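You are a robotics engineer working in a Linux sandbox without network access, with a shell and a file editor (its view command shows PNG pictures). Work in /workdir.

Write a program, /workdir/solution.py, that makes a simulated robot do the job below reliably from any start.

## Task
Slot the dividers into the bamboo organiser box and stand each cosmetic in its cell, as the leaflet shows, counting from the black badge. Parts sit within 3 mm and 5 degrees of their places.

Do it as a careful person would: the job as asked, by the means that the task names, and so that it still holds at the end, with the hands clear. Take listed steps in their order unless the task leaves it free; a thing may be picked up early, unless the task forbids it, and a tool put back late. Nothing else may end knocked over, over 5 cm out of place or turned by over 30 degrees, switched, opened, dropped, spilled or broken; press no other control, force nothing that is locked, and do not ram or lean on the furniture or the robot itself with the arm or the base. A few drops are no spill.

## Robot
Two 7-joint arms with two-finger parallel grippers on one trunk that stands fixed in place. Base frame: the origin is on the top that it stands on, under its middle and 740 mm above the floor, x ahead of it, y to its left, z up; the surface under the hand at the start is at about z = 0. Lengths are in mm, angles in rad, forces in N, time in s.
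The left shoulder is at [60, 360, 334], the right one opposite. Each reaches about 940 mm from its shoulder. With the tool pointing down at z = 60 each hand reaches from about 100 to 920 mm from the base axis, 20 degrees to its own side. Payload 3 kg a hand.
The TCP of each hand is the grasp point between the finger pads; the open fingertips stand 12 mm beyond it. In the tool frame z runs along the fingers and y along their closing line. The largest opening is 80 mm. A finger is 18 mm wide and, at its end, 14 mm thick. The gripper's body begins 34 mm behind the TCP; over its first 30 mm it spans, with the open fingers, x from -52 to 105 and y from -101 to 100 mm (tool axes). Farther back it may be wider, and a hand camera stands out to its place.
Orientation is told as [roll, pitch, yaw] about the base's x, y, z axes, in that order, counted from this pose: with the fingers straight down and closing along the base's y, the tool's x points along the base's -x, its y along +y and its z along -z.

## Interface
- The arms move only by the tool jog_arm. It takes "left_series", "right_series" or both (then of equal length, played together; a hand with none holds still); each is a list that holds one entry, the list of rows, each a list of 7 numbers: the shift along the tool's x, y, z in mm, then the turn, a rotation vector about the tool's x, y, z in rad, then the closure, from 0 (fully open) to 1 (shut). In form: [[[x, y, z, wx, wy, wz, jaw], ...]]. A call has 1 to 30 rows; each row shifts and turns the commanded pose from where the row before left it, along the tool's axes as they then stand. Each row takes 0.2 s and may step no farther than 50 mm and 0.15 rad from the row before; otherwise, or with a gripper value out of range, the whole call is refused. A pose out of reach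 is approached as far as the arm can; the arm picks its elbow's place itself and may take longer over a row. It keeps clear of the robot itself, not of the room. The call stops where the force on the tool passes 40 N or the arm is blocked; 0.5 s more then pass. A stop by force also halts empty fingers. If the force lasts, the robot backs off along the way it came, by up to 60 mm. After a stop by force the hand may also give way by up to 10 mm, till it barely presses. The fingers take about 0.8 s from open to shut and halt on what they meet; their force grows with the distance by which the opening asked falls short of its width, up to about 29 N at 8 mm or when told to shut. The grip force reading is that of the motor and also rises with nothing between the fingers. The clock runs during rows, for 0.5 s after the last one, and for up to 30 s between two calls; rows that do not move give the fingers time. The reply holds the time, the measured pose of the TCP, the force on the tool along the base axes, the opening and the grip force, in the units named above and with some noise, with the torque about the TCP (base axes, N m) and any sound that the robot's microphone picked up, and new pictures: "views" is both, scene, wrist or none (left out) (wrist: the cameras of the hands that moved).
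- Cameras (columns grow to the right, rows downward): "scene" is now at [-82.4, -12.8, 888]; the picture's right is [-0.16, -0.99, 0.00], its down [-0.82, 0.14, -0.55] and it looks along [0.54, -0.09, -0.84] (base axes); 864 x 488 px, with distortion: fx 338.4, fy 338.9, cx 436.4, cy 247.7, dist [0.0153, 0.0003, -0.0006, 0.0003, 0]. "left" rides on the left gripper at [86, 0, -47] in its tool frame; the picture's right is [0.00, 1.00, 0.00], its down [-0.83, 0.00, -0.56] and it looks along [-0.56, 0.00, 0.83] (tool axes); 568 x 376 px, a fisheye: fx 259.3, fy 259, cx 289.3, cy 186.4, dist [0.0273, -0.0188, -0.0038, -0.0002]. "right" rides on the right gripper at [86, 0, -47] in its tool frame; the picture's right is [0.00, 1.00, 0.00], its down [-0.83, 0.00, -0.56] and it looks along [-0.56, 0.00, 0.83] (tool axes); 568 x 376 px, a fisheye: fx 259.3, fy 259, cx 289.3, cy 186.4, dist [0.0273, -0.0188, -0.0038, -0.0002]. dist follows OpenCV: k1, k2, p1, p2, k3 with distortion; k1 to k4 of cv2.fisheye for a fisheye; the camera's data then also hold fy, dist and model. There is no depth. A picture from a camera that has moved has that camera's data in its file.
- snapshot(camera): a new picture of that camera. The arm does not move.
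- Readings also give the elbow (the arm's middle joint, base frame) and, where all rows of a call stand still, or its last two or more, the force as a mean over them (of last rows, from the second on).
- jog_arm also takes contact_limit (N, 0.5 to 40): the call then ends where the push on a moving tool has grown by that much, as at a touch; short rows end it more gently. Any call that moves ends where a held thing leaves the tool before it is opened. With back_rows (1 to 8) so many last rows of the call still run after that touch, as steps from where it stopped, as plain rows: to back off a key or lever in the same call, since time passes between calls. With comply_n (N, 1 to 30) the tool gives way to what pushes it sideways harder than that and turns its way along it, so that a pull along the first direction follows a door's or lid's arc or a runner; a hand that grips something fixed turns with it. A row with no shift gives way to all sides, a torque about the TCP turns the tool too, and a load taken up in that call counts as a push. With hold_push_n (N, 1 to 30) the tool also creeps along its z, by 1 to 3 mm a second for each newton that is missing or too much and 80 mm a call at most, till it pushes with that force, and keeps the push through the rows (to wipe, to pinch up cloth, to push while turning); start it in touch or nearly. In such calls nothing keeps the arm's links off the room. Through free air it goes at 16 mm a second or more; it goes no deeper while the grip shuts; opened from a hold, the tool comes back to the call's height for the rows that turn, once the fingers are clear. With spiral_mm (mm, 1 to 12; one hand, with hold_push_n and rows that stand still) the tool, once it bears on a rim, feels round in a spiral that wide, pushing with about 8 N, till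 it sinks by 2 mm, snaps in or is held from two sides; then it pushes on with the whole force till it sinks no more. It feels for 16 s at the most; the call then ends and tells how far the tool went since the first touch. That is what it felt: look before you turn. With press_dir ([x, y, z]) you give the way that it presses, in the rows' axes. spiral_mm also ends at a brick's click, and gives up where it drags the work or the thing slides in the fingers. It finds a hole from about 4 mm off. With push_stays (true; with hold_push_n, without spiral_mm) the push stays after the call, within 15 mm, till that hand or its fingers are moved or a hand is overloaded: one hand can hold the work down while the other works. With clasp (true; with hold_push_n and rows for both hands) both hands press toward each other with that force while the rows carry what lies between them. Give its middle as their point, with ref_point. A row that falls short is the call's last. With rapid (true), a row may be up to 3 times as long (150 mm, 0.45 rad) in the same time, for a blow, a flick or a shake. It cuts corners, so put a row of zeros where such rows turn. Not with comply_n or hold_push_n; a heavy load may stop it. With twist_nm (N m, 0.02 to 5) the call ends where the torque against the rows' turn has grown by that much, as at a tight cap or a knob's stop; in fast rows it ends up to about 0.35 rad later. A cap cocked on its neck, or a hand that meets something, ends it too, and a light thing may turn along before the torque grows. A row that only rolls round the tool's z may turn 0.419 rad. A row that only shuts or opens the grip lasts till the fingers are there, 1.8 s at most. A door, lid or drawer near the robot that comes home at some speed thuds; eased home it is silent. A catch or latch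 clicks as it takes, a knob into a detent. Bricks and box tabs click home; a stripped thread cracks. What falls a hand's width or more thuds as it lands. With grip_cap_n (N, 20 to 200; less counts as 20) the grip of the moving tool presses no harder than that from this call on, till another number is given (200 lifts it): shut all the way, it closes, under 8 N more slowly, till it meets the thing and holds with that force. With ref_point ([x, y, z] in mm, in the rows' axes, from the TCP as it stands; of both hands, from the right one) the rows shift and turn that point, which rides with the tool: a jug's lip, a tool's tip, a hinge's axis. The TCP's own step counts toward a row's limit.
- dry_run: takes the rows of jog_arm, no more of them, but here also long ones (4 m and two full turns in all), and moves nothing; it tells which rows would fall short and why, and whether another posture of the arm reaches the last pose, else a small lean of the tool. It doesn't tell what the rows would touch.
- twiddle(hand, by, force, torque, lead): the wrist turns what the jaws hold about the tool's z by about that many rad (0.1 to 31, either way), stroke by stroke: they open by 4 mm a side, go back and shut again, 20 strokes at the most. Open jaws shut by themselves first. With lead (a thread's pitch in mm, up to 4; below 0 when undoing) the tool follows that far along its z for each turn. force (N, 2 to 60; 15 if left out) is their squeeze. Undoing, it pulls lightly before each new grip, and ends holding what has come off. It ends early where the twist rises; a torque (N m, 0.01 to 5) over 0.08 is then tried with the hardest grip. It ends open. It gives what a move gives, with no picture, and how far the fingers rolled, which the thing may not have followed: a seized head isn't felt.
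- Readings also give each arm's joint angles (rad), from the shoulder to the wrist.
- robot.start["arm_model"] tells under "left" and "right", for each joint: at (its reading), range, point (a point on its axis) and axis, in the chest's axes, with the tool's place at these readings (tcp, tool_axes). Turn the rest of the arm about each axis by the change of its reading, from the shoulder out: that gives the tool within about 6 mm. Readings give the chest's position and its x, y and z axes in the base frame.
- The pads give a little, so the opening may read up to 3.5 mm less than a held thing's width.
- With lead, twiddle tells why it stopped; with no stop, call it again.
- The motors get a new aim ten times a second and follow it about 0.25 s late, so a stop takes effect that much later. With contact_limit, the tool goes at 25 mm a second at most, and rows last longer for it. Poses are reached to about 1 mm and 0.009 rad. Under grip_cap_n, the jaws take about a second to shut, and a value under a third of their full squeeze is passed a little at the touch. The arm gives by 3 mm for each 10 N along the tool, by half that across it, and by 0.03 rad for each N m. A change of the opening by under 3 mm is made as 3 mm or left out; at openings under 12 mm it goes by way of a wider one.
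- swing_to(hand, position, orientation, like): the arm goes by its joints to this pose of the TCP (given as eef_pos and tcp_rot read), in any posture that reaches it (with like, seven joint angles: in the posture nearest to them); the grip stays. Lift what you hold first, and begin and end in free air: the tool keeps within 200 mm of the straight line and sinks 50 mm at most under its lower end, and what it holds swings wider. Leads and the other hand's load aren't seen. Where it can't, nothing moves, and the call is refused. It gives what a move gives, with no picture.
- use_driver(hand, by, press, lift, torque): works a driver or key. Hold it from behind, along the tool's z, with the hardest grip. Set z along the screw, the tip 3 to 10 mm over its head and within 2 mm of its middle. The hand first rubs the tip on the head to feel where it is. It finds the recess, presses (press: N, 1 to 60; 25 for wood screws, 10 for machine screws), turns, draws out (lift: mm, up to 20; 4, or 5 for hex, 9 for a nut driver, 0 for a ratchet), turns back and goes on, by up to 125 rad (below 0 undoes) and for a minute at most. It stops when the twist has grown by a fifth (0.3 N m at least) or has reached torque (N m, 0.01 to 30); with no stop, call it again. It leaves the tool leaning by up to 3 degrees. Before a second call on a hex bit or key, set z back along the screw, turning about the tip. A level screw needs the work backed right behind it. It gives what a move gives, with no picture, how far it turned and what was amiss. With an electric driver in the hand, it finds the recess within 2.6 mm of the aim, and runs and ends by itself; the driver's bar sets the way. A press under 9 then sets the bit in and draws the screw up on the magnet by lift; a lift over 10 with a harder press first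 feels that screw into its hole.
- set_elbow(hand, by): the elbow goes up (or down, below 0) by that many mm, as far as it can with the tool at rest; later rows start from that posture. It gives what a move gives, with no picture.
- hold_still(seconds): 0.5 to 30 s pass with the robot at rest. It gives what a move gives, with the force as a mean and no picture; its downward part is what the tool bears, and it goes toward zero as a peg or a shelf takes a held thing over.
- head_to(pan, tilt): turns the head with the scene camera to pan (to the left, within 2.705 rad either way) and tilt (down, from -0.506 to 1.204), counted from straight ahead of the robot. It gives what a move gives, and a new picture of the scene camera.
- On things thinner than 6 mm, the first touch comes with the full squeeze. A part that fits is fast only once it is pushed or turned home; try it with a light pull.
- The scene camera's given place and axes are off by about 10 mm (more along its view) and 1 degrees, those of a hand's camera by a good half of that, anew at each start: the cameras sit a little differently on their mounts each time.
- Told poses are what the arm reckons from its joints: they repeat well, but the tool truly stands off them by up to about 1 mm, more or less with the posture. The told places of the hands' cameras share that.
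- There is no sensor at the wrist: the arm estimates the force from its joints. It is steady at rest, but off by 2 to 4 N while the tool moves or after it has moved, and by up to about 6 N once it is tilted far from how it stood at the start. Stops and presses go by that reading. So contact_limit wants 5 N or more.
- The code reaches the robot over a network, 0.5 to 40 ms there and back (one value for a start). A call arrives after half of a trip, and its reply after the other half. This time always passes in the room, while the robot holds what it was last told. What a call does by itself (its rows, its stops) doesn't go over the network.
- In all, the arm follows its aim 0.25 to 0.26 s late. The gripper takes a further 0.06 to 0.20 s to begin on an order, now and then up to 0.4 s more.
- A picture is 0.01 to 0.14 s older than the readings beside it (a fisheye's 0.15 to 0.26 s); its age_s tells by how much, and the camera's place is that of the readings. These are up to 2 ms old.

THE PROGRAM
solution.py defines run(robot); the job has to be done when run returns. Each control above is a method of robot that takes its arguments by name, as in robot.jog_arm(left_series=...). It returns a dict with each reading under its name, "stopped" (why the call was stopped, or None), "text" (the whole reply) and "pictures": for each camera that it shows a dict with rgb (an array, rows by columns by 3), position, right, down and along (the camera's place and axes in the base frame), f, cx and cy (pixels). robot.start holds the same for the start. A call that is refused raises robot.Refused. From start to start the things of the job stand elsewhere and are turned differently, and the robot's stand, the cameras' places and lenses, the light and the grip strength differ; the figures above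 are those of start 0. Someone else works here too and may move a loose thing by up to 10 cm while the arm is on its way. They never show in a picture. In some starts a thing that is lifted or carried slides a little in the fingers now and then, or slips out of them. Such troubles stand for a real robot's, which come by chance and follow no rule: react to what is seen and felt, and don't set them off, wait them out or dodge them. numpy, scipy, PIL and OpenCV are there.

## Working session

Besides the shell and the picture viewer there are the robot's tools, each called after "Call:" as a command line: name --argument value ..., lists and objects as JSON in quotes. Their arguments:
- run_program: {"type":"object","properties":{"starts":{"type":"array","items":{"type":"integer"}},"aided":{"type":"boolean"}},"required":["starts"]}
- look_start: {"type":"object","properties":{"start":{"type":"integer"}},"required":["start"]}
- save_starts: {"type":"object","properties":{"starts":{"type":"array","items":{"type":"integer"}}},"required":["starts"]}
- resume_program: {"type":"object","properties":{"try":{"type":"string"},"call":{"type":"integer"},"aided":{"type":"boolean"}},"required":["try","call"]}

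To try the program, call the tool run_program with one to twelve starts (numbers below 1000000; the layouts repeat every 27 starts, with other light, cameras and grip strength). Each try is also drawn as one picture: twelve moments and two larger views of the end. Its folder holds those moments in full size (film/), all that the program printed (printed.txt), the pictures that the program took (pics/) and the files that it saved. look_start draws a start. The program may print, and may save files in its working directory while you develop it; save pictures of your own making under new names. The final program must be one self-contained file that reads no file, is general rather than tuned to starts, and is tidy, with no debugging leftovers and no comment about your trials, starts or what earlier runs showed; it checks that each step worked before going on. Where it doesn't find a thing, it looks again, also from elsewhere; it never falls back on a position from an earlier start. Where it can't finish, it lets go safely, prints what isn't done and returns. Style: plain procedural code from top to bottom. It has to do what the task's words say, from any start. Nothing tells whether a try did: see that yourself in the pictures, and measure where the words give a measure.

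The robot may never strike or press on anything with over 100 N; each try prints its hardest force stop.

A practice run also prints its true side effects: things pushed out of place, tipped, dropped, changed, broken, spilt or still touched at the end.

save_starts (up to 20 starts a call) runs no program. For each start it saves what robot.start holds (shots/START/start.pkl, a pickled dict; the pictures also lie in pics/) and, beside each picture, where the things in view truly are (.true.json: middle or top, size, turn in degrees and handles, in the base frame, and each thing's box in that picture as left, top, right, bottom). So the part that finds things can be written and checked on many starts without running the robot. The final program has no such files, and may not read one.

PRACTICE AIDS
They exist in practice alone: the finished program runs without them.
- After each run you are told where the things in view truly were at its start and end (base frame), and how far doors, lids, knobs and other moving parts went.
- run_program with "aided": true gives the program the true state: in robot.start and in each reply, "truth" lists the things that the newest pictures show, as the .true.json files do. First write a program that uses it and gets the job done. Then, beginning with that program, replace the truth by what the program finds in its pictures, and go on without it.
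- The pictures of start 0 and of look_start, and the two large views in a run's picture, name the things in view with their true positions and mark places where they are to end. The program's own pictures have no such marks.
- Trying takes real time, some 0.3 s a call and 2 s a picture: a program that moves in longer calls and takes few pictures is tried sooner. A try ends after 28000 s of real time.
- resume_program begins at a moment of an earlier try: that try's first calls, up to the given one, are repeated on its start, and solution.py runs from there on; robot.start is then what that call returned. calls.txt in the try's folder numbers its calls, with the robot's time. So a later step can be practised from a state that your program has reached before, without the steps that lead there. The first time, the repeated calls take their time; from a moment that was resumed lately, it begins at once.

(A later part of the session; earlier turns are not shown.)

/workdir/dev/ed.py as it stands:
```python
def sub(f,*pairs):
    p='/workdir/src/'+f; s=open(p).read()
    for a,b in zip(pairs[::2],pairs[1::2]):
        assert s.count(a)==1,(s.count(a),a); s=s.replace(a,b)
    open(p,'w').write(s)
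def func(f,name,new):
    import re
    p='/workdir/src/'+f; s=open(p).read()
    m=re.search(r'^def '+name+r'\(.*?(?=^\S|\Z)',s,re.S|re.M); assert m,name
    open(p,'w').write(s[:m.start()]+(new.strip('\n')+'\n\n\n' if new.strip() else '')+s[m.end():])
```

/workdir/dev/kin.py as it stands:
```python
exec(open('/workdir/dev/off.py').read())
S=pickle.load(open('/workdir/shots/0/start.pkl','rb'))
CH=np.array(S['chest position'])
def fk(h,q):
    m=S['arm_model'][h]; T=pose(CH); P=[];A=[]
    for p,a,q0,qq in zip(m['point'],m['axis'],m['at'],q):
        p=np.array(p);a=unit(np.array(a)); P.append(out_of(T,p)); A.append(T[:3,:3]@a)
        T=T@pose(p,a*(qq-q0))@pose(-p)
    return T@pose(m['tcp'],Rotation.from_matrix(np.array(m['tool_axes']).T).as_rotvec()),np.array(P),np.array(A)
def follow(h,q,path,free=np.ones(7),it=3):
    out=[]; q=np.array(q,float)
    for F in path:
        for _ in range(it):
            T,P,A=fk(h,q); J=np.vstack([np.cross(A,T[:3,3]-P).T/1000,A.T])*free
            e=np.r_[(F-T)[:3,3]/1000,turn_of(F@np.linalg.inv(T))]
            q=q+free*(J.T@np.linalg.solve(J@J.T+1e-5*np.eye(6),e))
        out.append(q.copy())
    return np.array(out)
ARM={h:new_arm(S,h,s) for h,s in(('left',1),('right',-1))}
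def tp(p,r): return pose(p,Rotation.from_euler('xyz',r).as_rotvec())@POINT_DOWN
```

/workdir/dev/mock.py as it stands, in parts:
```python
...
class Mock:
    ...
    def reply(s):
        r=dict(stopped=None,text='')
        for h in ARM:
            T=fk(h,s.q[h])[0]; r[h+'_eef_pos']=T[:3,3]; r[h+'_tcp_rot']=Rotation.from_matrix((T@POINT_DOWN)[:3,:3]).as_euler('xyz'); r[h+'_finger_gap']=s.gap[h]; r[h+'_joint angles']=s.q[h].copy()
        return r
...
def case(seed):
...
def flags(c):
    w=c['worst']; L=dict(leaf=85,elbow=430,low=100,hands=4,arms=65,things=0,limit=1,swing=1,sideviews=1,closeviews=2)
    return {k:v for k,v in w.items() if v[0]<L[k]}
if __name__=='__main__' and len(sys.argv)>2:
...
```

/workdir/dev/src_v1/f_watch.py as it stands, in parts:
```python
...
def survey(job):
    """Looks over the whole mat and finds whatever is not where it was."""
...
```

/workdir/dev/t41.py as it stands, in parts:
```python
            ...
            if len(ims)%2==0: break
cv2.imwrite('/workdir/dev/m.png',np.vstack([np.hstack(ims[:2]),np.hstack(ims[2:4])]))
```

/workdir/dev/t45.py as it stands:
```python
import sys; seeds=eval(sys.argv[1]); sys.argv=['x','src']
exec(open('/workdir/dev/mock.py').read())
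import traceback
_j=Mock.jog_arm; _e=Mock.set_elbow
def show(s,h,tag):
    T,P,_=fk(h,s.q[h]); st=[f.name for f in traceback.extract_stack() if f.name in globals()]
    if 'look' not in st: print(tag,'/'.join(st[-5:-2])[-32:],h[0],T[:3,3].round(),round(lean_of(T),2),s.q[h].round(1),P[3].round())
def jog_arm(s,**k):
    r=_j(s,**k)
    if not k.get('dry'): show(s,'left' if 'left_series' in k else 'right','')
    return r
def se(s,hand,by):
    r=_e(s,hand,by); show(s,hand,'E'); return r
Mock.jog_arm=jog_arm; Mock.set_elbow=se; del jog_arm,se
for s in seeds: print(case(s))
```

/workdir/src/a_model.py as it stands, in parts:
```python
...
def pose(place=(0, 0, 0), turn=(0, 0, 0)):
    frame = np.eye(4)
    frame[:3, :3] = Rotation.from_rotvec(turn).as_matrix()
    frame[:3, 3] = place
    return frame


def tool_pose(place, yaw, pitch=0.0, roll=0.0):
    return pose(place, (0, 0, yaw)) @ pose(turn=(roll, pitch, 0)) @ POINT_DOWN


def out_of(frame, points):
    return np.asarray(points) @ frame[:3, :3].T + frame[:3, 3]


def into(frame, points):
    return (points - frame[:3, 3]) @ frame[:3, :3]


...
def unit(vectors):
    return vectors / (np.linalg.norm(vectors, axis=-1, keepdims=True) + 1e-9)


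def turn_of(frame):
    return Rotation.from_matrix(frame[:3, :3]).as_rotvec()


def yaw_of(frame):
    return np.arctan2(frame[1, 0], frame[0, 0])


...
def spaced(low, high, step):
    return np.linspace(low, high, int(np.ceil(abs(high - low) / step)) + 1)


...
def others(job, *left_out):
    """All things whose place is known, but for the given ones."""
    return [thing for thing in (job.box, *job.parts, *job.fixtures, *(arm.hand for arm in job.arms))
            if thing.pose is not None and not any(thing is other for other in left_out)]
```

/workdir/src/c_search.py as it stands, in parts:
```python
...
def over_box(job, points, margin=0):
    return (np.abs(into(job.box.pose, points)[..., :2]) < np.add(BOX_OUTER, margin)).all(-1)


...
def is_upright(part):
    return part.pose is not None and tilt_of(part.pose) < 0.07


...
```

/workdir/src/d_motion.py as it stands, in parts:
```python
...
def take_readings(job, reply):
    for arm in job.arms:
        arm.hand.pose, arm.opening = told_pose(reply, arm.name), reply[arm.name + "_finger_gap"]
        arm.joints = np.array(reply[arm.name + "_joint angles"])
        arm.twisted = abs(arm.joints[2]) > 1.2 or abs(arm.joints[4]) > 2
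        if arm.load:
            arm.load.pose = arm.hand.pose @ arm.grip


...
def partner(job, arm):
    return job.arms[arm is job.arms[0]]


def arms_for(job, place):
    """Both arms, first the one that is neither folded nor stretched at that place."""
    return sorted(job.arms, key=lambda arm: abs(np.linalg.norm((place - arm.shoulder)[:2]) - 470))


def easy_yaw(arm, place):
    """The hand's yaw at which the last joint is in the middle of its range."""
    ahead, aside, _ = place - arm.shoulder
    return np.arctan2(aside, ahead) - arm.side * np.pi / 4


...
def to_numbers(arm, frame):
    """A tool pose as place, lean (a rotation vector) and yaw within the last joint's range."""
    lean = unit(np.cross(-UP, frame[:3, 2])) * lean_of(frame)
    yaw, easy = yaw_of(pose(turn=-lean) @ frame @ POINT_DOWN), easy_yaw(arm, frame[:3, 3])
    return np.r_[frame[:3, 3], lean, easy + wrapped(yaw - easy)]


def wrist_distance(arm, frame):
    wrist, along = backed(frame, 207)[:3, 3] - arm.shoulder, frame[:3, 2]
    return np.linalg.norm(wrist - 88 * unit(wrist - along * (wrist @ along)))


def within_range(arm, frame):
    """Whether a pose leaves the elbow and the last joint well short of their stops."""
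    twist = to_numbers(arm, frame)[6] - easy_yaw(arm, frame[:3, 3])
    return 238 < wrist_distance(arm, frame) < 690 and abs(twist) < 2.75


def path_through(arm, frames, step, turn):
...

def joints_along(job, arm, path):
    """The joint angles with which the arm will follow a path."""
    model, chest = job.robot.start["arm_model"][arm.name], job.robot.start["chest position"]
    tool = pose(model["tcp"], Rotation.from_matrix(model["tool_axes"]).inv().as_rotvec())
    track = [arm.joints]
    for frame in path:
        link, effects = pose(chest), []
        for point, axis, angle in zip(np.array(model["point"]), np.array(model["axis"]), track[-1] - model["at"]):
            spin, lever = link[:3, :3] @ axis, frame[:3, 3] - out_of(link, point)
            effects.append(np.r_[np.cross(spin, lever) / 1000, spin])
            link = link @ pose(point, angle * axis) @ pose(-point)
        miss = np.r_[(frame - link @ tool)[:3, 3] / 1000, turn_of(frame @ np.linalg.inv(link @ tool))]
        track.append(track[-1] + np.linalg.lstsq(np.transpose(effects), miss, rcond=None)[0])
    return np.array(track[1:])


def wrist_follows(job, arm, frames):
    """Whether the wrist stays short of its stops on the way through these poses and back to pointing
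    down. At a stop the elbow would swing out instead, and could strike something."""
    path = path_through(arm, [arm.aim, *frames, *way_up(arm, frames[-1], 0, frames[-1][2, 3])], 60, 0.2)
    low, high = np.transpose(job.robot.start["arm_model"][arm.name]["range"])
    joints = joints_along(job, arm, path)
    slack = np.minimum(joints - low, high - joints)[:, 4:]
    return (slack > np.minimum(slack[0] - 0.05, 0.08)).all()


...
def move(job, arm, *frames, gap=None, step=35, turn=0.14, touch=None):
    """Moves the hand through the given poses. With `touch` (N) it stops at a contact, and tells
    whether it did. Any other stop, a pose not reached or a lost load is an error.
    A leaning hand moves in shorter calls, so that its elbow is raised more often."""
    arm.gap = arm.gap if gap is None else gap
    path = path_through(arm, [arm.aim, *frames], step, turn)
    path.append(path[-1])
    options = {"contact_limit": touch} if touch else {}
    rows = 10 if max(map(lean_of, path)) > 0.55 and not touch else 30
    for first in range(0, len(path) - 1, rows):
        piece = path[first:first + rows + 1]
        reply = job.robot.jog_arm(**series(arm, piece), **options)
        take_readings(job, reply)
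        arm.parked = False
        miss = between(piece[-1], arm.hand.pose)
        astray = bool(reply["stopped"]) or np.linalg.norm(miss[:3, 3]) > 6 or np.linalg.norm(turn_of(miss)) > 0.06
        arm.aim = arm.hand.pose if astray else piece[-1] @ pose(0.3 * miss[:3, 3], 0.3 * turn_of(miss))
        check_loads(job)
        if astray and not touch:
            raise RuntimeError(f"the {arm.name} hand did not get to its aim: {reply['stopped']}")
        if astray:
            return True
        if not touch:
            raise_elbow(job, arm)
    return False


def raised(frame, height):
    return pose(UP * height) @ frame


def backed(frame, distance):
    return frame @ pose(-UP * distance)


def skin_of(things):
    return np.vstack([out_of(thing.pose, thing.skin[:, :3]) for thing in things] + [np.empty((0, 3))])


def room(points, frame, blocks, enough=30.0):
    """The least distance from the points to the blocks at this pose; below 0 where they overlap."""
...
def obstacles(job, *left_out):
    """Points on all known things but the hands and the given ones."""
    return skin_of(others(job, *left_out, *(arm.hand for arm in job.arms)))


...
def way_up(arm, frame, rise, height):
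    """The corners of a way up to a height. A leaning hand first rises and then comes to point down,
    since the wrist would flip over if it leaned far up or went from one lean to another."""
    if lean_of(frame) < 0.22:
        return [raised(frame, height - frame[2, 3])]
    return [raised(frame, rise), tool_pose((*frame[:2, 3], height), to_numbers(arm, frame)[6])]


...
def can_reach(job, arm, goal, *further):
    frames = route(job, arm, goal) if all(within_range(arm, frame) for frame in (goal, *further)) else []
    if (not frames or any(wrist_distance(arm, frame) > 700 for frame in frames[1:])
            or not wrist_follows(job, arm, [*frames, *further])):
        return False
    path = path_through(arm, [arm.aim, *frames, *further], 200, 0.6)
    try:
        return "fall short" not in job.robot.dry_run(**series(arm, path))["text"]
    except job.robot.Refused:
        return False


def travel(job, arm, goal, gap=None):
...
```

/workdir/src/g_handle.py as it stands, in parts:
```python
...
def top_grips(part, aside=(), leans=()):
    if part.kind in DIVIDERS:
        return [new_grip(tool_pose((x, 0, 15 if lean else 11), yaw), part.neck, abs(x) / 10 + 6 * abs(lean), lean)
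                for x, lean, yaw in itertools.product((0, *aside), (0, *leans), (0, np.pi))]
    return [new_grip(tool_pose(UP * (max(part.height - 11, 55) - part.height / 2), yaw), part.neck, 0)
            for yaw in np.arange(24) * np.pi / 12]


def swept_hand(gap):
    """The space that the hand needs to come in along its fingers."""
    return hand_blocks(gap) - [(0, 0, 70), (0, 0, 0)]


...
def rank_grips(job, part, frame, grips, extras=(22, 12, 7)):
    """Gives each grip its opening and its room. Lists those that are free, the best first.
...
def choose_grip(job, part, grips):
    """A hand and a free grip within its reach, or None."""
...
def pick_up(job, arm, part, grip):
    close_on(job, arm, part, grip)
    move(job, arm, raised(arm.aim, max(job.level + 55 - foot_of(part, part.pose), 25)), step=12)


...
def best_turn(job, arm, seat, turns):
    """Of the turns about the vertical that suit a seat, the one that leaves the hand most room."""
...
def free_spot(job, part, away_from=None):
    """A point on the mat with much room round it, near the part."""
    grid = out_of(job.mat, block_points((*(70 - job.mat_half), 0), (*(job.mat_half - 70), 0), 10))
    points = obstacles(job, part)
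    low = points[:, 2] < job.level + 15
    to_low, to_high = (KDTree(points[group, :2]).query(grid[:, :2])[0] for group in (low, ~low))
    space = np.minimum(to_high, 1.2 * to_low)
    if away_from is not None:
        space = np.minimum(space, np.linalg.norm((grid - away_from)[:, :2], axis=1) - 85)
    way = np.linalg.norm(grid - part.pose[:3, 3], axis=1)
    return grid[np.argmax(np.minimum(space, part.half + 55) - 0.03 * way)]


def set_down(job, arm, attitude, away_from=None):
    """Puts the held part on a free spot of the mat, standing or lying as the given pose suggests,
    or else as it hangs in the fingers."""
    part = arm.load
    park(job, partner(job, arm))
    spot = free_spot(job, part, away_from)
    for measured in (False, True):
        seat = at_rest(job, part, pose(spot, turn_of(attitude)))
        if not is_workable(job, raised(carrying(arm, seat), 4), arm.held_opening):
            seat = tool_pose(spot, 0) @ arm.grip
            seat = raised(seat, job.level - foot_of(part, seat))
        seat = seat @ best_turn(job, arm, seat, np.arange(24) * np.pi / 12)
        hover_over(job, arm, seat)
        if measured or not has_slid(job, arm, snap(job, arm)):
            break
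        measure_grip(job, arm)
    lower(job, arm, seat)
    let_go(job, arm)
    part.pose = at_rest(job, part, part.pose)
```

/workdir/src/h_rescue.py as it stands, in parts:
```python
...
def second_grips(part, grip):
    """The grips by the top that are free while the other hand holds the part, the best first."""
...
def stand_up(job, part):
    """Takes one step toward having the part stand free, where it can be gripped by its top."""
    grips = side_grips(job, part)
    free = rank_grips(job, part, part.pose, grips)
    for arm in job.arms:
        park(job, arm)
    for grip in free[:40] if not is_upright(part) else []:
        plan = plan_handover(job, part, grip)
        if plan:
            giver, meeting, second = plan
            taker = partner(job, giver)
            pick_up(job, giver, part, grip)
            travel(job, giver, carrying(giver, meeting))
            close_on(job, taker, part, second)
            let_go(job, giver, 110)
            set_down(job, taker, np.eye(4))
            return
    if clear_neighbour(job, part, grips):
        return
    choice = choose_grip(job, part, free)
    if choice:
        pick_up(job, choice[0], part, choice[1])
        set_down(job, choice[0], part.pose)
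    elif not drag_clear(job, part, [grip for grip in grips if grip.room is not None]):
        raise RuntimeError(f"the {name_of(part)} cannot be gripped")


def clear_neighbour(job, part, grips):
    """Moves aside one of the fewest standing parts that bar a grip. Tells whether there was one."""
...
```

```bash
cd /workdir && python3 - <<'E'
exec(open('/workdir/dev/ed.py').read())
func('d_motion.py','joints_along','''
def foresee(job, arm, path):
    """The joint angles with which the arm will follow a path, and how far each is from its stops."""
    model, chest = job.robot.start["arm_model"][arm.name], job.robot.start["chest position"]
    tool = pose(model["tcp"], Rotation.from_matrix(model["tool_axes"]).inv().as_rotvec())
    track = [arm.joints]
    for frame in path:
        link, effects = pose(chest), []
        for point, axis, angle in zip(np.array(model["point"]), np.array(model["axis"]), track[-1] - model["at"]):
            spin, lever = link[:3, :3] @ axis, frame[:3, 3] - out_of(link, point)
            effects.append(np.r_[np.cross(spin, lever) / 1000, spin])
            link = link @ pose(point, angle * axis) @ pose(-point)
        miss = np.r_[(frame - link @ tool)[:3, 3] / 1000, turn_of(frame @ np.linalg.inv(link @ tool))]
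        track.append(track[-1] + np.linalg.lstsq(np.transpose(effects), miss, rcond=None)[0])
    joints, (low, high) = np.array(track[1:]), np.transpose(model["range"])
    return joints, np.minimum(joints - low, high - joints)
''')
func('d_motion.py','wrist_follows','''
def wrist_follows(job, arm, frames):
    """Whether the wrist stays short of its stops on the way through these poses and back to pointing
    down. At a stop the elbow would swing out instead, and could strike something."""
    path = path_through(arm, [arm.aim, *frames, *way_up(arm, frames[-1], 0, frames[-1][2, 3])], 50, 0.15)
    slack = foresee(job, arm, path)[1][:, 4:]
    return (slack > np.minimum(slack[0] - 0.05, 0.08)).all()
''')
sub('d_motion.py','''    A leaning hand moves in shorter calls, so that its elbow is raised more often."""
''','''    A call ends early where the elbow is going to need raising."""
''','''    rows = 10 if max(map(lean_of, path)) > 0.55 and not touch else 30
    for first in range(0, len(path) - 1, rows):
        piece = path[first:first + rows + 1]
''','''    while len(path) > 1:
        joints, slack = foresee(job, arm, path[1:31])
        steady = (np.abs(joints[:, 2]) < 0.8) & (slack > 0).all(1)
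        rows = 30 if touch or steady.all() else max(steady.argmin(), 3)
        piece, path = path[:rows + 1], path[rows:]
''')
E
sed -i "s/^for s in seeds: print(case(s))/for s in seeds: c=case(s); print(c['out']); print(c['desc'],flags(c))/" dev/t45.py
export OMP_NUM_THREADS=1 OPENBLAS_NUM_THREADS=1; time python3 dev/mock.py src 'range(240)' 2>&1 | sed "s/attempt\///g; s/deal_with\///g" | cut -c1-250
```

```text
31 L3 pink lipstick [-43.  33.] y35 OK 5 5 {} []
32 L0 black short divider [-47. 147.] y164 OK 3 3 {'limit': (0.0, 'close_views/look/travel')} []
34 L2 white long divider [105. 146.] y-88 FAIL 10 0 {} ['the white long divider cannot be gripped.']
41 L1 blue balm [-134.  106.] y-19 OK 2 3 {'limit': (0.0, 'close_views/look/travel')} []
49 L1 black short divider [-253.  140.] y-109 FAIL 10 0 {} ['the black short divider cannot be gripped.']
55 L3 green balm [192.  68.] y20 OK 2 3 {'limit': (0.0, 'close_views/look/travel'), 'swing': (0.0, 'case/choose_grip')} []
56 L0 yellow varnish [310.  75.] y-142 OK 3 4 {'limit': (0.0, 'close_views/look/travel')} []
82 L2 orange lipstick [-87. 154.] y164 OK 3 3 {'leaf': (73.65, 'stand_up/drag_clear')} []
83 L3 black short divider [103. 102.] y63 OK 4 5 {'leaf': (79.73, 'stand_up/pick_up/close_on/close_on')} []
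89 L1 purple varnish [ 180. -144.] y-143 OK 2 3 {'leaf': (79.62, 'stand_up/pick_up/close_on/close_on'), 'elbow': (424.89, 'stand_up/pick_up/close_on/close_on')} []
93 L1 orange lipstick [-170.  151.] y177 OK 4 4 {'elbow': (427.43, 'stand_up/drag_clear'), 'things': (-1.56, 'stand_up/set_down/lower')} []
127 L3 black short divider [-174.  146.] y127 FAIL 10 0 {} ['the black short divider cannot be gripped.']
129 L1 white long divider [25. 42.] y79 OK 3 3 {'things': (-1.0, 'stand_up/drag_clear')} []
153 L1 orange lipstick [-142.  116.] y153 OK 3 4 {'limit': (0.0, 'close_views/look/travel')} []
166 L2 red varnish [287. -45.] y26 OK 4 5 {'leaf': (75.67, 'stand_up/pick_up/close_on/close_on'), 'elbow': (406.18, 'stand_up/pick_up/close_on/close_on')} []
167 L3 black short divider [-139.  132.] y121 OK 3 3 {'leaf': (70.95, 'stand_up/drag_clear')} []
181 L1 yellow balm [34. 37.] y-5 OK 3 3 {'things': (-4.11, 'stand_up/drag_clear')} []
186 L2 red varnish [296. -70.] y-156 OK 5 6 {'leaf': (83.76, 'stand_up/pick_up/close_on/close_on')} []
198 L2 yellow balm [-155.   27.] y-45 OK 2 3 {'elbow': (403.27, 'stand_up/pick_up/close_on/close_on')} []
199 L3 yellow balm [319. -70.] y28 OK 2 3 {'elbow': (428.43, 'stand_up/travel'), 'limit': (0.0, 'stand_up/travel')} []
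206 L2 orange lipstick [318. -50.] y-2 OK 3 4 {'leaf': (75.48, 'stand_up/pick_up/close_on/close_on'), 'elbow': (409.95, 'stand_up/pick_up/close_on/close_on')} []
210 L2 orange lipstick [16. 41.] y6 FAIL 10 0 {} ['the orange lipstick cannot be gripped.']
215 L3 purple varnish [317. 114.] y-150 OK 2 3 {'limit': (0.0, 'stand_up/travel')} []
216 L0 purple varnish [-147.  -40.] y178 OK 2 3 {'elbow': (410.2, 'stand_up/pick_up/close_on/close_on')} []
224 L0 red lipstick [ 119. -116.] y-42 OK 4 5 {'things': (-2.86, 'stand_up/set_down/let_go')} []
227 L3 white long divider [-155. -132.] y29 OK 2 3 {'elbow': (426.39, 'stand_up/pick_up/close_on/close_on')} []
232 L0 blue balm [-29.  42.] y-97 OK 4 4 {'things': (-1.06, 'stand_up/drag_clear')} []
233 L1 white long divider [108.  64.] y-77 FAIL 10 11 {} ['the fingers have no room at the place of the white long divider.']
240 ok 235 tries [  0   0 165  54  14   2   0   0   0   0   5] t 3.1 {'leaf': 7, 'elbow': 8, 'hands': 0, 'arms': 0, 'things': 5, 'limit': 7, 'swing': 1}
real	6m22.202s
user	12m32.291s
sys	0m1.517s
```

```bash
cd /workdir && cat > dev/t46.py <<'E'
import sys; seeds=eval(sys.argv[1]); sys.argv=['x','src']
exec(open('/workdir/dev/mock.py').read())
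ims=[]
def plan(job,title):
    im=np.full((420,720,3),255,np.uint8); P=lambda p:tuple(np.rint(into(job.mat,p)[:2]*(-1,1)+(360,175)).astype(int).tolist())
    cv2.rectangle(im,(20,11),(700,339),(200,180,230),1)
    for t in others(job):
        c={'hand':(0,160,0),'box':(0,120,200),'leaflet':(190,190,190),'holder':(0,120,200)}.get(t.kind,(0,0,0) if is_upright(t) else (0,0,255))
        for p in skin_of([t]):
            if t.kind!='hand' or p[2]<140: cv2.circle(im,P(p),1,c,-1)
    cv2.putText(im,title,(4,410),0,.55,(0,0,0)); ims.append(im)
_dw=deal_with
def deal_with(job,p):
    try: _dw(job,p)
    except RuntimeError as e:
        if not hasattr(job,'shown'): plan(job,str(e)); job.shown=1
        raise
_n=Mock.note
def note(s,k,v):
    if k=='things' and v<-1 and not hasattr(s.job,'shown'): s.job.shown=1; take_readings(s.job,s.reply()); plan(s.job,'things')
    _n(s,k,v)
Mock.note=note; del note
for s in seeds: c=case(s); print(c['desc'],c['ok'],c['tries'],flags(c))
while len(ims)%2: ims.append(ims[0]*0)
if ims: cv2.imwrite('/workdir/dev/m.png',np.vstack([np.hstack(ims[i:i+2]) for i in range(0,len(ims),2)]))
E
python3 dev/t46.py '[34,49,127,210,233,224]'
```

```text
34 L2 white long divider [105. 146.] y-88 False 10 {}
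49 L1 black short divider [-253.  140.] y-109 False 10 {}
127 L3 black short divider [-174.  146.] y127 False 10 {}
210 L2 orange lipstick [16. 41.] y6 False 10 {}
233 L1 white long divider [108.  64.] y-77 False 10 {}
224 L0 red lipstick [ 119. -116.] y-42 True 4 {'things': (-2.86, 'deal_with/stand_up/set_down/let_go')}
```

View /workdir/dev/m.png

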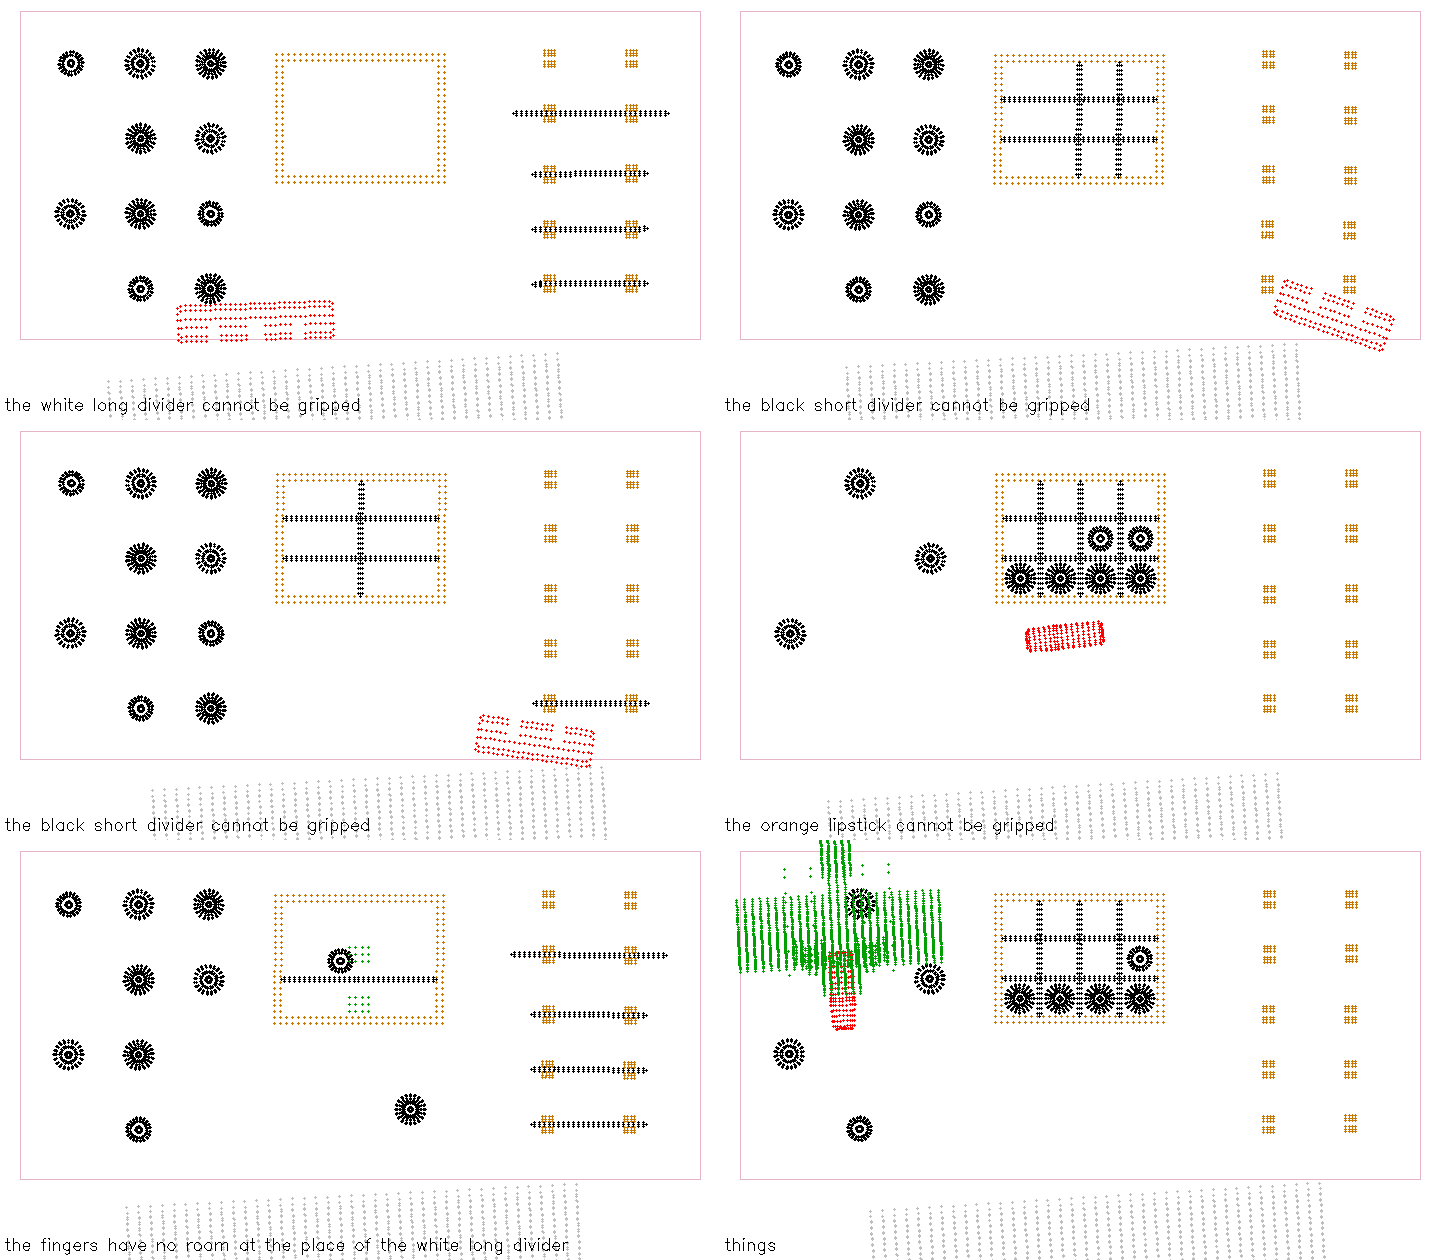

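```bash
cd /workdir && python3 - <<'E'
exec(open('/workdir/dev/ed.py').read())
sub('g_handle.py','''    points = obstacles(job, part)
    low = points''','''    grid, points = grid[~over_box(job, grid)], obstacles(job, part)
    low = points''','''np.minimum(space, part.half + 55)''','''np.minimum(space, 110)''')
func('h_rescue.py','drag_clear','''
def drag_ways(job, part, grips):
    """The shifts by which a part can be dragged: first the short ones that free a grip, then
    those that bring it nearer to open ground."""
    points, to_open = obstacles(job, part), (free_spot(job, part) - part.pose[:3, 3]) * (1, 1, 0)
    shifts = [out_of(pose(turn=UP * (yaw_of(job.box.pose) + way)), (length, 0, 0))
              for length in (20, 35, 55, 80, 120) for way in np.arange(8) * np.pi / 4]
    shifts = [shift for shift in shifts if all(room(points, pose(share * shift + 2 * UP) @ part.pose, part.blocks) >= 0
                                               for share in spaced(0.2, 1, 0.2))]
    yield from (shift for shift in shifts if rank_grips(job, part, pose(0.7 * shift) @ part.pose, grips, [12]))
    yield from sorted((shift for shift in shifts if np.linalg.norm(to_open - shift) < np.linalg.norm(to_open)),
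                      key=lambda shift: np.linalg.norm(to_open - shift))


def drag_clear(job, part, grips):
    """Drags a part under the shut fingertips toward where it can be gripped. Tells whether it could."""
    points, blocks = obstacles(job, part), swept_hand(0)
    top = part.pose[:3, 3] + UP * (part.blocks[:, 1, 1].max() + 12)
    tools = [tool_pose(top, yaw) for yaw in np.arange(24) * np.pi / 12]
    for shift in drag_ways(job, part, grips):
        rooms = [min(room(points, pose(share * shift) @ tool, blocks) for share in spaced(0, 1, 0.25))
                 for tool in tools]
        for i, arm in itertools.product(np.argsort(rooms)[::-1], arms_for(job, top)):
            if rooms[i] > 1.5 and can_reach(job, arm, raised(tools[i], 80), tools[i], pose(shift) @ tools[i]):
                travel(job, arm, raised(tools[i], 80), gap=0)
                if not move(job, arm, raised(tools[i], 5), step=5, touch=10):
                    move(job, arm, raised(tools[i], -8), step=1, touch=6)
                    move(job, arm, raised(arm.aim, -1), pose(shift - UP) @ arm.aim, step=3, touch=20)
                move(job, arm, raised(arm.aim, 80), step=12)
                part.pose = pose(shift) @ part.pose
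                survey(job)
                return True
    return False
''')
E
sed -i "s/L=dict(leaf=85,elbow=430,low=100,hands=4,arms=65,things=0,limit=1/L=dict(leaf=72,elbow=395,low=100,hands=4,arms=65,things=0,limit=-1/; s/if v\[0\]<L\[k\]}/if v[0]<L[k] and not (k=='things' and 'drag' in v[1])}/" dev/mock.py
export OMP_NUM_THREADS=1 OPENBLAS_NUM_THREADS=1; time python3 dev/mock.py src '[34,49,127,210,233,224,93]+list(range(240,520))' 2>&1 | sed "s/attempt\///g; s/deal_with\///g" | cut -c1-250
```

```text
34 L2 white long divider [105. 146.] y-88 OK 5 3 {} []
49 L1 black short divider [-253.  140.] y-109 FAIL 10 0 {} ['the black short divider cannot be gripped.']
127 L3 black short divider [-174.  146.] y127 OK 4 3 {'leaf': (67.44, 'stand_up/drag_clear')} []
275 L3 yellow balm [215. -12.] y108 OK 2 3 {'swing': (0.0, 'case/choose_grip')} []
287 L3 orange lipstick [292. -20.] y-114 FAIL 10 16 {'things': (-13.74, 'free_hands/free_hand/let_go')} ['the place of the orange lipstick is out of reach.']
316 L0 pink lipstick [301.  10.] y44 FAIL 10 11 {'things': (-13.95, 'recover/free_hands/free_hand')} ['the place of the green balm is out of reach.', 'the place of the pink lipstick is out of reach.']
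339 L3 black short divider [ 89. 128.] y77 OK 5 6 {} []
369 L1 yellow balm [-139. -129.] y148 OK 5 6 {} []
455 L3 black short divider [-43. 139.] y-23 OK 3 3 {'leaf': (69.13, 'stand_up/drag_clear')} []
456 L0 black short divider [113. -73.] y-136 FAIL 10 0 {} ['the black short divider cannot be gripped.']
471 L3 black short divider [-246.  154.] y-46 OK 2 3 {'leaf': (57.62, 'stand_up/pick_up/close_on/close_on')} []
496 L0 orange lipstick [125. -65.] y-170 OK 5 6 {} []
498 L2 pink lipstick [254. -12.] y156 OK 4 5 {'swing': (0.0, 'case/choose_grip')} []
287 ok 283 tries [  0   0 204  65  10   4   0   0   0   0   4] t 2.8 {'leaf': 3, 'elbow': 0, 'hands': 0, 'arms': 0, 'things': 2, 'limit': 0, 'swing': 2}
real	6m46.615s
user	13m25.665s
sys	0m1.568s
```

```bash
cd /workdir && python3 - <<'E'
exec(open('/workdir/dev/ed.py').read())
sub('g_handle.py','''    grid, points = grid[~over_box(job, grid)], obstacles(job, part)
''','''    for arm in job.arms:
        grid = grid[np.abs(np.linalg.norm((grid - arm.shoulder)[:, :2], axis=1) - 535) < 205]
    grid, points = grid[~over_box(job, grid)], obstacles(job, part)
''','''"""A point on the mat with much room round it, near the part."""''','''"""A point on the mat with much room round it, near the part and within both arms' reach."""''')
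func('d_motion.py','wrist_distance','''
def wrist_of(arm, frame):
    """The way from the shoulder to the wrist when the tool is at this pose."""
    hub, along = backed(frame, 207)[:3, 3] - arm.shoulder, frame[:3, 2]
    return hub - 88 * unit(hub - along * (hub @ along))
''')
func('d_motion.py','within_range','''
def within_range(job, arm, frame):
    """Whether a pose leaves the elbow and the last joint well short of their stops and the wrist free."""
    twist, wrist = to_numbers(arm, frame)[6] - easy_yaw(arm, frame[:3, 3]), wrist_of(arm, frame)
    return (238 < np.linalg.norm(wrist) < 690 and abs(twist) < 2.75
            and (np.linalg.norm(skin_of(job.fixtures) - arm.shoulder - wrist, axis=1) > 75).all())
''')
sub('d_motion.py','within_range(arm, frame) for','within_range(job, arm, frame) for','any(wrist_distance(arm, frame) > 700','any(np.linalg.norm(wrist_of(arm, frame)) > 700')
E
grep -n "wrist_distance\|within_range" src/*.py | cut -c1-150; python3 dev/t46.py '[456,287,316,471,455,127]'
```

```text
src/d_motion.py:75:def within_range(job, arm, frame):
src/d_motion.py:220:    frames = route(job, arm, goal) if all(within_range(job, arm, frame) for frame in (goal, *further)) else []
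456 L0 black short divider [113. -73.] y-136 False 10 {}
287 L3 orange lipstick [292. -20.] y-114 True 3 {}
316 L0 pink lipstick [301.  10.] y44 True 3 {}
471 L3 black short divider [-246.  154.] y-46 False 10 {}
455 L3 black short divider [-43. 139.] y-23 True 3 {'leaf': (69.13, 'deal_with/deal_with/stand_up/drag_clear')}
127 L3 black short divider [-174.  146.] y127 True 5 {'leaf': (69.69, 'deal_with/deal_with/stand_up/drag_clear')}
```

View /workdir/dev/m.png

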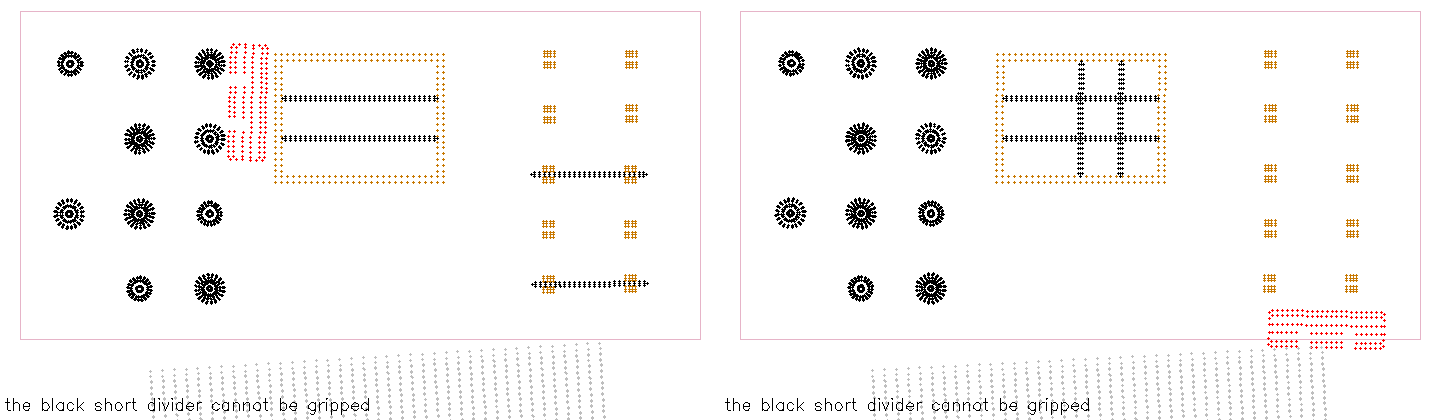

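```bash
cd /workdir && python3 - <<'E'
exec(open('/workdir/dev/ed.py').read())
sub('h_rescue.py','''    if clear_neighbour(job, part, grips):
''','''    if move_aside(job, part, barring_parts(job, part, grips)):
''','''    elif not drag_clear(job, part, [grip for grip in grips if grip.room is not None]):
''','''    elif not (drag_clear(job, part, [grip for grip in grips if grip.room is not None])
              or move_aside(job, part, neighbours(job, part))):
''')
func('h_rescue.py','clear_neighbour','''
def neighbours(job, part):
    """The standing parts round a fallen one that may be moved, the nearest first."""
    def distance(other):
        return np.linalg.norm((other.pose - part.pose)[:2, 3])

    return sorted((other for other in job.parts if other is not part and is_upright(other) and distance(other) < 200
                   and not (other.placed and other.kind in DIVIDERS)), key=distance)


def barring_parts(job, part, grips):
    """The neighbours that bar those grips which are easiest to free."""
    movable = neighbours(job, part)
    fixed, options = obstacles(job, part, *movable), []
    for grip in grips:
        tool, blocks = part.pose @ grip.frame, swept_hand(grip.width + 12)
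        if grip.room is not None and room(fixed, tool, blocks, 3) >= 3:
            barring = [other for other in movable if room(skin_of([other]), tool, blocks, 3) < 3]
            if barring and second_grips(part, grip):
                options.append((grip.cost + sum(10 + 10 * other.placed for other in barring), barring))
    return [other for _, barring in sorted(options, key=lambda option: option[0])[:5] for other in barring]


def move_aside(job, part, standing):
    """Takes the first of the standing parts that can be gripped away from a fallen one, if there is one."""
    for other in standing:
        choice = choose_grip(job, other, top_grips(other))
        if choice:
            pick_up(job, choice[0], other, choice[1])
            set_down(job, choice[0], np.eye(4), part.pose[:3, 3])
            return True
    return False
''')
E
sed -i 's/clear_neighbour/move_aside/' dev/trace.txt
export OMP_NUM_THREADS=1 OPENBLAS_NUM_THREADS=1; time python3 dev/mock.py src '[456]+list(range(520,860))' 2>&1 | sed "s/attempt\///g; s/deal_with\///g" | cut -c1-250; cat dev/stress.py dev/stress2.py dev/inject.py
```

```text
456 L0 black short divider [113. -73.] y-136 OK 6 6 {} []
534 L2 white long divider [-240.  143.] y88 FAIL 10 10 {} []
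548 L0 white long divider [-69.  81.] y82 OK 5 6 {'things': (-1.0, 'stand_up/set_down/let_go')} []
563 L3 white long divider [53. 78.] y92 FAIL 10 10 {} []
564 L0 yellow balm [-126.  134.] y-56 OK 3 4 {'things': (-0.23, 'stand_up/pick_up/close_on/close_on')} []
616 L0 black short divider [-263.  137.] y-66 FAIL 10 0 {'leaf': (55.28, 'stand_up/drag_clear')} []
651 L3 white long divider [76. 79.] y85 OK 5 6 {} []
655 L3 black short divider [77. 55.] y157 OK 5 6 {} []
689 L1 black short divider [-195.  139.] y-84 OK 6 3 {} []
735 L3 black short divider [-191.  146.] y153 OK 3 3 {'leaf': (65.61, 'stand_up/drag_clear')} []
742 L2 pink lipstick [-185.  144.] y-20 FAIL 10 0 {'arms': (64.99, 'close_views/look/park/travel')} []
752 L0 orange lipstick [  45. -145.] y24 OK 3 4 {'things': (-8.69, 'stand_up/set_down/let_go')} []
813 L1 black short divider [-258.  151.] y-122 FAIL 10 0 {'arms': (27.92, 'choose_grip/park/travel')} ['the black short divider cannot be gripped.']
831 L3 yellow varnish [278. -31.] y22 OK 5 6 {} []
341 ok 336 tries [  0   0 260  60  10   4   2   0   0   0   5] t 3.0 {'leaf': 2, 'elbow': 0, 'hands': 0, 'arms': 2, 'things': 3, 'limit': 0, 'swing': 0}
_put_in=put_in
STRESS=SimpleNamespace(rng=None,done=set(),p=0.5,lo=-1)
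def put_in(job,arm):
    if STRESS.rng is None: STRESS.rng=np.random.default_rng(int(abs(job.robot.start['left_eef_pos'][0]*10+job.box.pose[0,3]*1000)))
    rng=STRESS.rng; part=arm.load
    if id(part) not in STRESS.done:
        STRESS.done.add(id(part))
        if rng.random()<STRESS.p:
            goal=part.goal; turns=np.arange(48)*np.pi/24
            if part.kind in DIVIDERS:
                slots=[pose((x,y,-18),UP*yaw) for x,y,yaw in DIVIDERS[part.kind][4]]; filled=[o.goal for o in job.parts if o.placed]
                goal=next(s for s in slots if not any(np.allclose(s,g) for g in filled)); turns=(0,np.pi)
            seat=job.box.pose@goal; seat=seat@best_turn(job,arm,seat,turns)
            tool=carrying(arm,seat); pts=obstacles(job,part)
            h=next((h for h in range(20,160,5) if is_free(job,arm,pts,raised(tool,h),12)),160)
            fr=route(job,arm,raised(tool,h)); u=max(rng.uniform(STRESS.lo,1),0)
            path=path_through(arm,fr[:2],3,0.03); f=path[int(u*(len(path)-1))] if u else arm.aim
            f=f@pose(turn=(rng.normal(0,.07),rng.normal(0,.07),0))
            log('INJECT',name_of(part),round(u,2),brief(f@arm.grip))
            move(job,arm,*(fr[:1] if u else []),f); move(job,arm,gap=arm.opening+8,) ; job.robot.hold_still(seconds=1); move(job,arm,raised(arm.aim,25)); move(job,arm,gap=0)
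    return _put_in(job,arm)
MOST_TRIES=6
_put_in=put_in; _deal_with=deal_with
STRESS=SimpleNamespace(rng=None,done=set(),done2=set())
MOST_TRIES=6
def srng(job):
    if STRESS.rng is None: STRESS.rng=np.random.default_rng(int(abs(job.robot.start['left_eef_pos'][0]*10+job.box.pose[0,3]*1000)))
    return STRESS.rng
def rshift(rng,f,lo=15):
    a=rng.uniform(0,7); return shifted(f,np.r_[rng.uniform(lo,100)*np.array([np.cos(a),np.sin(a),0]),0,0,rng.uniform(-.5,.5)])
def deal_with(job,part):
    rng=srng(job)
    if id(part) not in STRESS.done2 and part.pose is not None:
        STRESS.done2.add(id(part))
        if rng.random()<0.2:
            for _ in range(100):
                f=rshift(rng,part.pose)
                if room(obstacles(job,part),f,part.blocks)>12: part.pose=f; log('INJECT belief',name_of(part),brief(f)); break
    return _deal_with(job,part)
def put_in(job,arm):
    rng=srng(job); part=arm.load
    if id(part) not in STRESS.done:
        STRESS.done.add(id(part)); u=rng.random()
        if u<0.2:
            old=part.pose.copy(); old[2,3]=job.level+part.height/2
            for _ in range(100):
                f=rshift(rng,old,30)
                if room(obstacles(job,part),f,part.blocks)>6 and room(obstacles(job,part),carrying(arm,f),swept_hand(arm.opening+11))>3 and on_mat(job,f[:3,3],-15):
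                    log('INJECT carry',name_of(part),brief(f))
                    hover_over(job,arm,f); lower(job,arm,f); let_go(job,arm); park(job,arm); part.pose=old; return
        elif u<0.4:
            for _ in range(100):
                f=rshift(rng,job.box.pose)
                if room(skin_of([p for p in job.parts if not p.placed and p is not part and p.pose is not None]),f,job.box.blocks)>5:
                    for p in job.parts:
                        if p.placed: p.pose=f@between(job.box.pose,p.pose)
                    job.box.pose=f; log('INJECT box',brief(f)); break
    return _put_in(job,arm)
_put_in=put_in
def put_in(job,arm):
    todo=DROPS.get(name_of(arm.load))
    if todo:
        how,*a=todo.pop(0); log('INJECT',name_of(arm.load),how,a)
        if how=='at':   # absolute x,y,z of the tcp, yaw change, pitch, roll: let it fall there
            f=pose((a[0],a[1],a[2]),(0,0,a[3]))@pose(turn=turn_of(arm.aim))@pose(turn=(a[5],a[4],0))
            travel(job,arm,f); move(job,arm,gap=60); move(job,arm,raised(arm.aim,40)); move(job,arm,gap=0)
        if how=='belief':  # swivel, slide: make the believed grip wrong
            arm.grip=np.linalg.inv(pose((0,0,a[1]),(0,a[0],0)))@arm.grip
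        if how=='carry':  # put it down elsewhere, and forget that
            part=arm.load; old=part.pose.copy(); old[2,3]=job.level+part.height/2
            seat=pose((a[0],a[1],0),(0,0,0))@old@pose(turn=(0,0,a[2])); hover_over(job,arm,seat); lower(job,arm,seat); let_go(job,arm); park(job,arm)
            part.pose=old; return
    return _put_in(job,arm)
def hold(job,name,p):
    a=[a for a in job.arms if a.name==name][0]; a.load=p; a.grip=STATE['arms'][name][2]; a.held_opening=a.opening; a.gap=0; p.pose=a.hand.pose@a.grip; partner(job,a).parked=True; p.tries=1
    return a
def tip(job,p,x,y):
    arm,grip=choose_grip(job,p,top_grips(p)); pick_up(job,arm,p,grip)
    f=tool_pose((x,y,job.level+12),0,-0.5)@pose((0,0,-p.height+11))
    travel(job,arm,raised(f,30)); move(job,arm,f,step=4,touch=8); let_go(job,arm); job.robot.hold_still(seconds=2); lose(p); recover(job)
def lay(job,p,x,y,yaw):
    af=arms_for; globals()['arms_for']=lambda j,pl:j.arms[:1]
    arm,grip=choose_grip(job,p,side_grips(job,p)); globals()['arms_for']=af; pick_up(job,arm,p,grip)
    now=np.arctan2(p.pose[1,2],p.pose[0,2])
    seat=at_rest(job,p,pose((x,y,20),UP*(np.radians(yaw)-now))@pose(turn=turn_of(p.pose)))
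    seat=seat@best_turn(job,arm,seat,(0,np.pi)); hover_over(job,arm,seat); move(job,arm,carrying(arm,raised(seat,1)),step=4,touch=8)
    arm.load=None; move(job,arm,gap=arm.opening+5); move(job,arm,backed(arm.aim,80),step=8); lose(p); log('LAID',name_of(p))
def nudge(job,a,b):
    arm=arms_for(job,np.array([*a,20]))[0]; yaw=np.arctan2(b[1]-a[1],b[0]-a[0])+np.pi
    f=tool_pose((*a,job.level+24),yaw); travel(job,arm,raised(f,70),gap=0); move(job,arm,f,tool_pose((*b,job.level+24),yaw),step=3,touch=8); move(job,arm,raised(arm.aim,80),step=10)
real	8m42.:00s
user	17m17.476s
sys	0m1.634s
```

```bash
cd /workdir && python3 - <<'E'
exec(open('/workdir/dev/ed.py').read())
func('d_motion.py','within_range','''
def within_range(job, arm, frame):
    """Whether a pose leaves the elbow and the last joint well short of their stops, and the wrist
    clear of the fixtures and of the resting other arm."""
    other, place, wrist = partner(job, arm), frame[:3, 3], wrist_of(arm, frame)
    twist = to_numbers(arm, frame)[6] - easy_yaw(arm, place)
    apart = arm.side * np.cross(unit(other.rest[:3, 3] - other.shoulder), place - other.shoulder)[2]
    return (238 < np.linalg.norm(wrist) < 690 and abs(twist) < 2.75 and apart > 150
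            and (np.linalg.norm(skin_of(job.fixtures) - arm.shoulder - wrist, axis=1) > 75).all())
''')
sub('g_handle.py','''def set_down(job, arm, attitude, away_from=None):''','''def set_down(job, arm, attitude, away_from=None, least_turn=0.0):''',
'''best_turn(job, arm, seat, np.arange(24) * np.pi / 12)''','''best_turn(job, arm, seat, spaced(least_turn, 2 * np.pi - least_turn, 0.27))''')
sub('h_rescue.py','''        set_down(job, choice[0], part.pose)
''','''        set_down(job, choice[0], part.pose, least_turn=1.0)
''')
E
export OMP_NUM_THREADS=1 OPENBLAS_NUM_THREADS=1; python3 dev/t46.py '[534,548,563,651,655,752,813,742,831,564]' | cut -c1-200; python3 dev/t45.py '[752]' | sed 's/  */ /g' | grep -E "set_down|pick_up" | head -8
```

```text
534 L2 white long divider [-240.  143.] y88 False 10 {}
548 L0 white long divider [-69.  81.] y82 True 3 {}
563 L3 white long divider [53. 78.] y92 False 10 {}
651 L3 white long divider [76. 79.] y85 True 5 {}
655 L3 black short divider [77. 55.] y157 True 5 {}
752 L0 orange lipstick [  45. -145.] y24 True 3 {'things': (-7.03, 'deal_with/stand_up/set_down/let_go')}
813 L1 black short divider [-258.  151.] y-122 False 10 {'closeviews': (1.0, 'case/attempt/deal_with')}
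742 L2 pink lipstick [-185.  144.] y-20 False 10 {'closeviews': (1.0, 'case/attempt/deal_with')}
831 L3 yellow varnish [278. -31.] y22 True 5 {}
564 L0 yellow balm [-126.  134.] y-56 True 3 {'things': (-0.23, 'stand_up/pick_up/close_on/close_on')}
 pick_up/close_on/close_on r [485. 97. 24.] 0.75 [ 0.8 1. 0.3 1.5 -0.9 1.4 -0.5] [ 265. -133. 449.]
 pick_up/close_on/close_on r [485. 97. 24.] 0.75 [ 0.8 1. 0.3 1.5 -0.9 1.4 -0.5] [ 265. -133. 449.]
 deal_with/stand_up/pick_up r [485. 97. 79.] 0.75 [ 0.7 0.9 0.3 1.5 -0.8 1.4 -0.6] [ 256. -145. 482.]
 set_down/hover_over/travel r [276. -10. 66.] 0.75 [0.4 0.5 0.5 2.2 0.1 1.2 0.4] [ 252. -238. 568.]
 stand_up/set_down/lower r [276. -10. 27.] 0.75 [0.4 0.6 0.5 2.2 0. 1.1 0.4] [ 270. -226. 545.]
 stand_up/set_down/lower r [276. -10. 16.] 0.75 [0.4 0.7 0.4 2.2 0. 1.1 0.4] [ 275. -222. 537.]
 stand_up/set_down/let_go r [276. -10. 16.] 0.75 [0.4 0.7 0.4 2.2 0. 1.1 0.4] [ 275. -222. 537.]
 stand_up/set_down/let_go r [322. 12. 71.] 0.75 [0.4 0.6 0.5 2. 0. 1.3 0.4] [ 269. -230. 548.]
```

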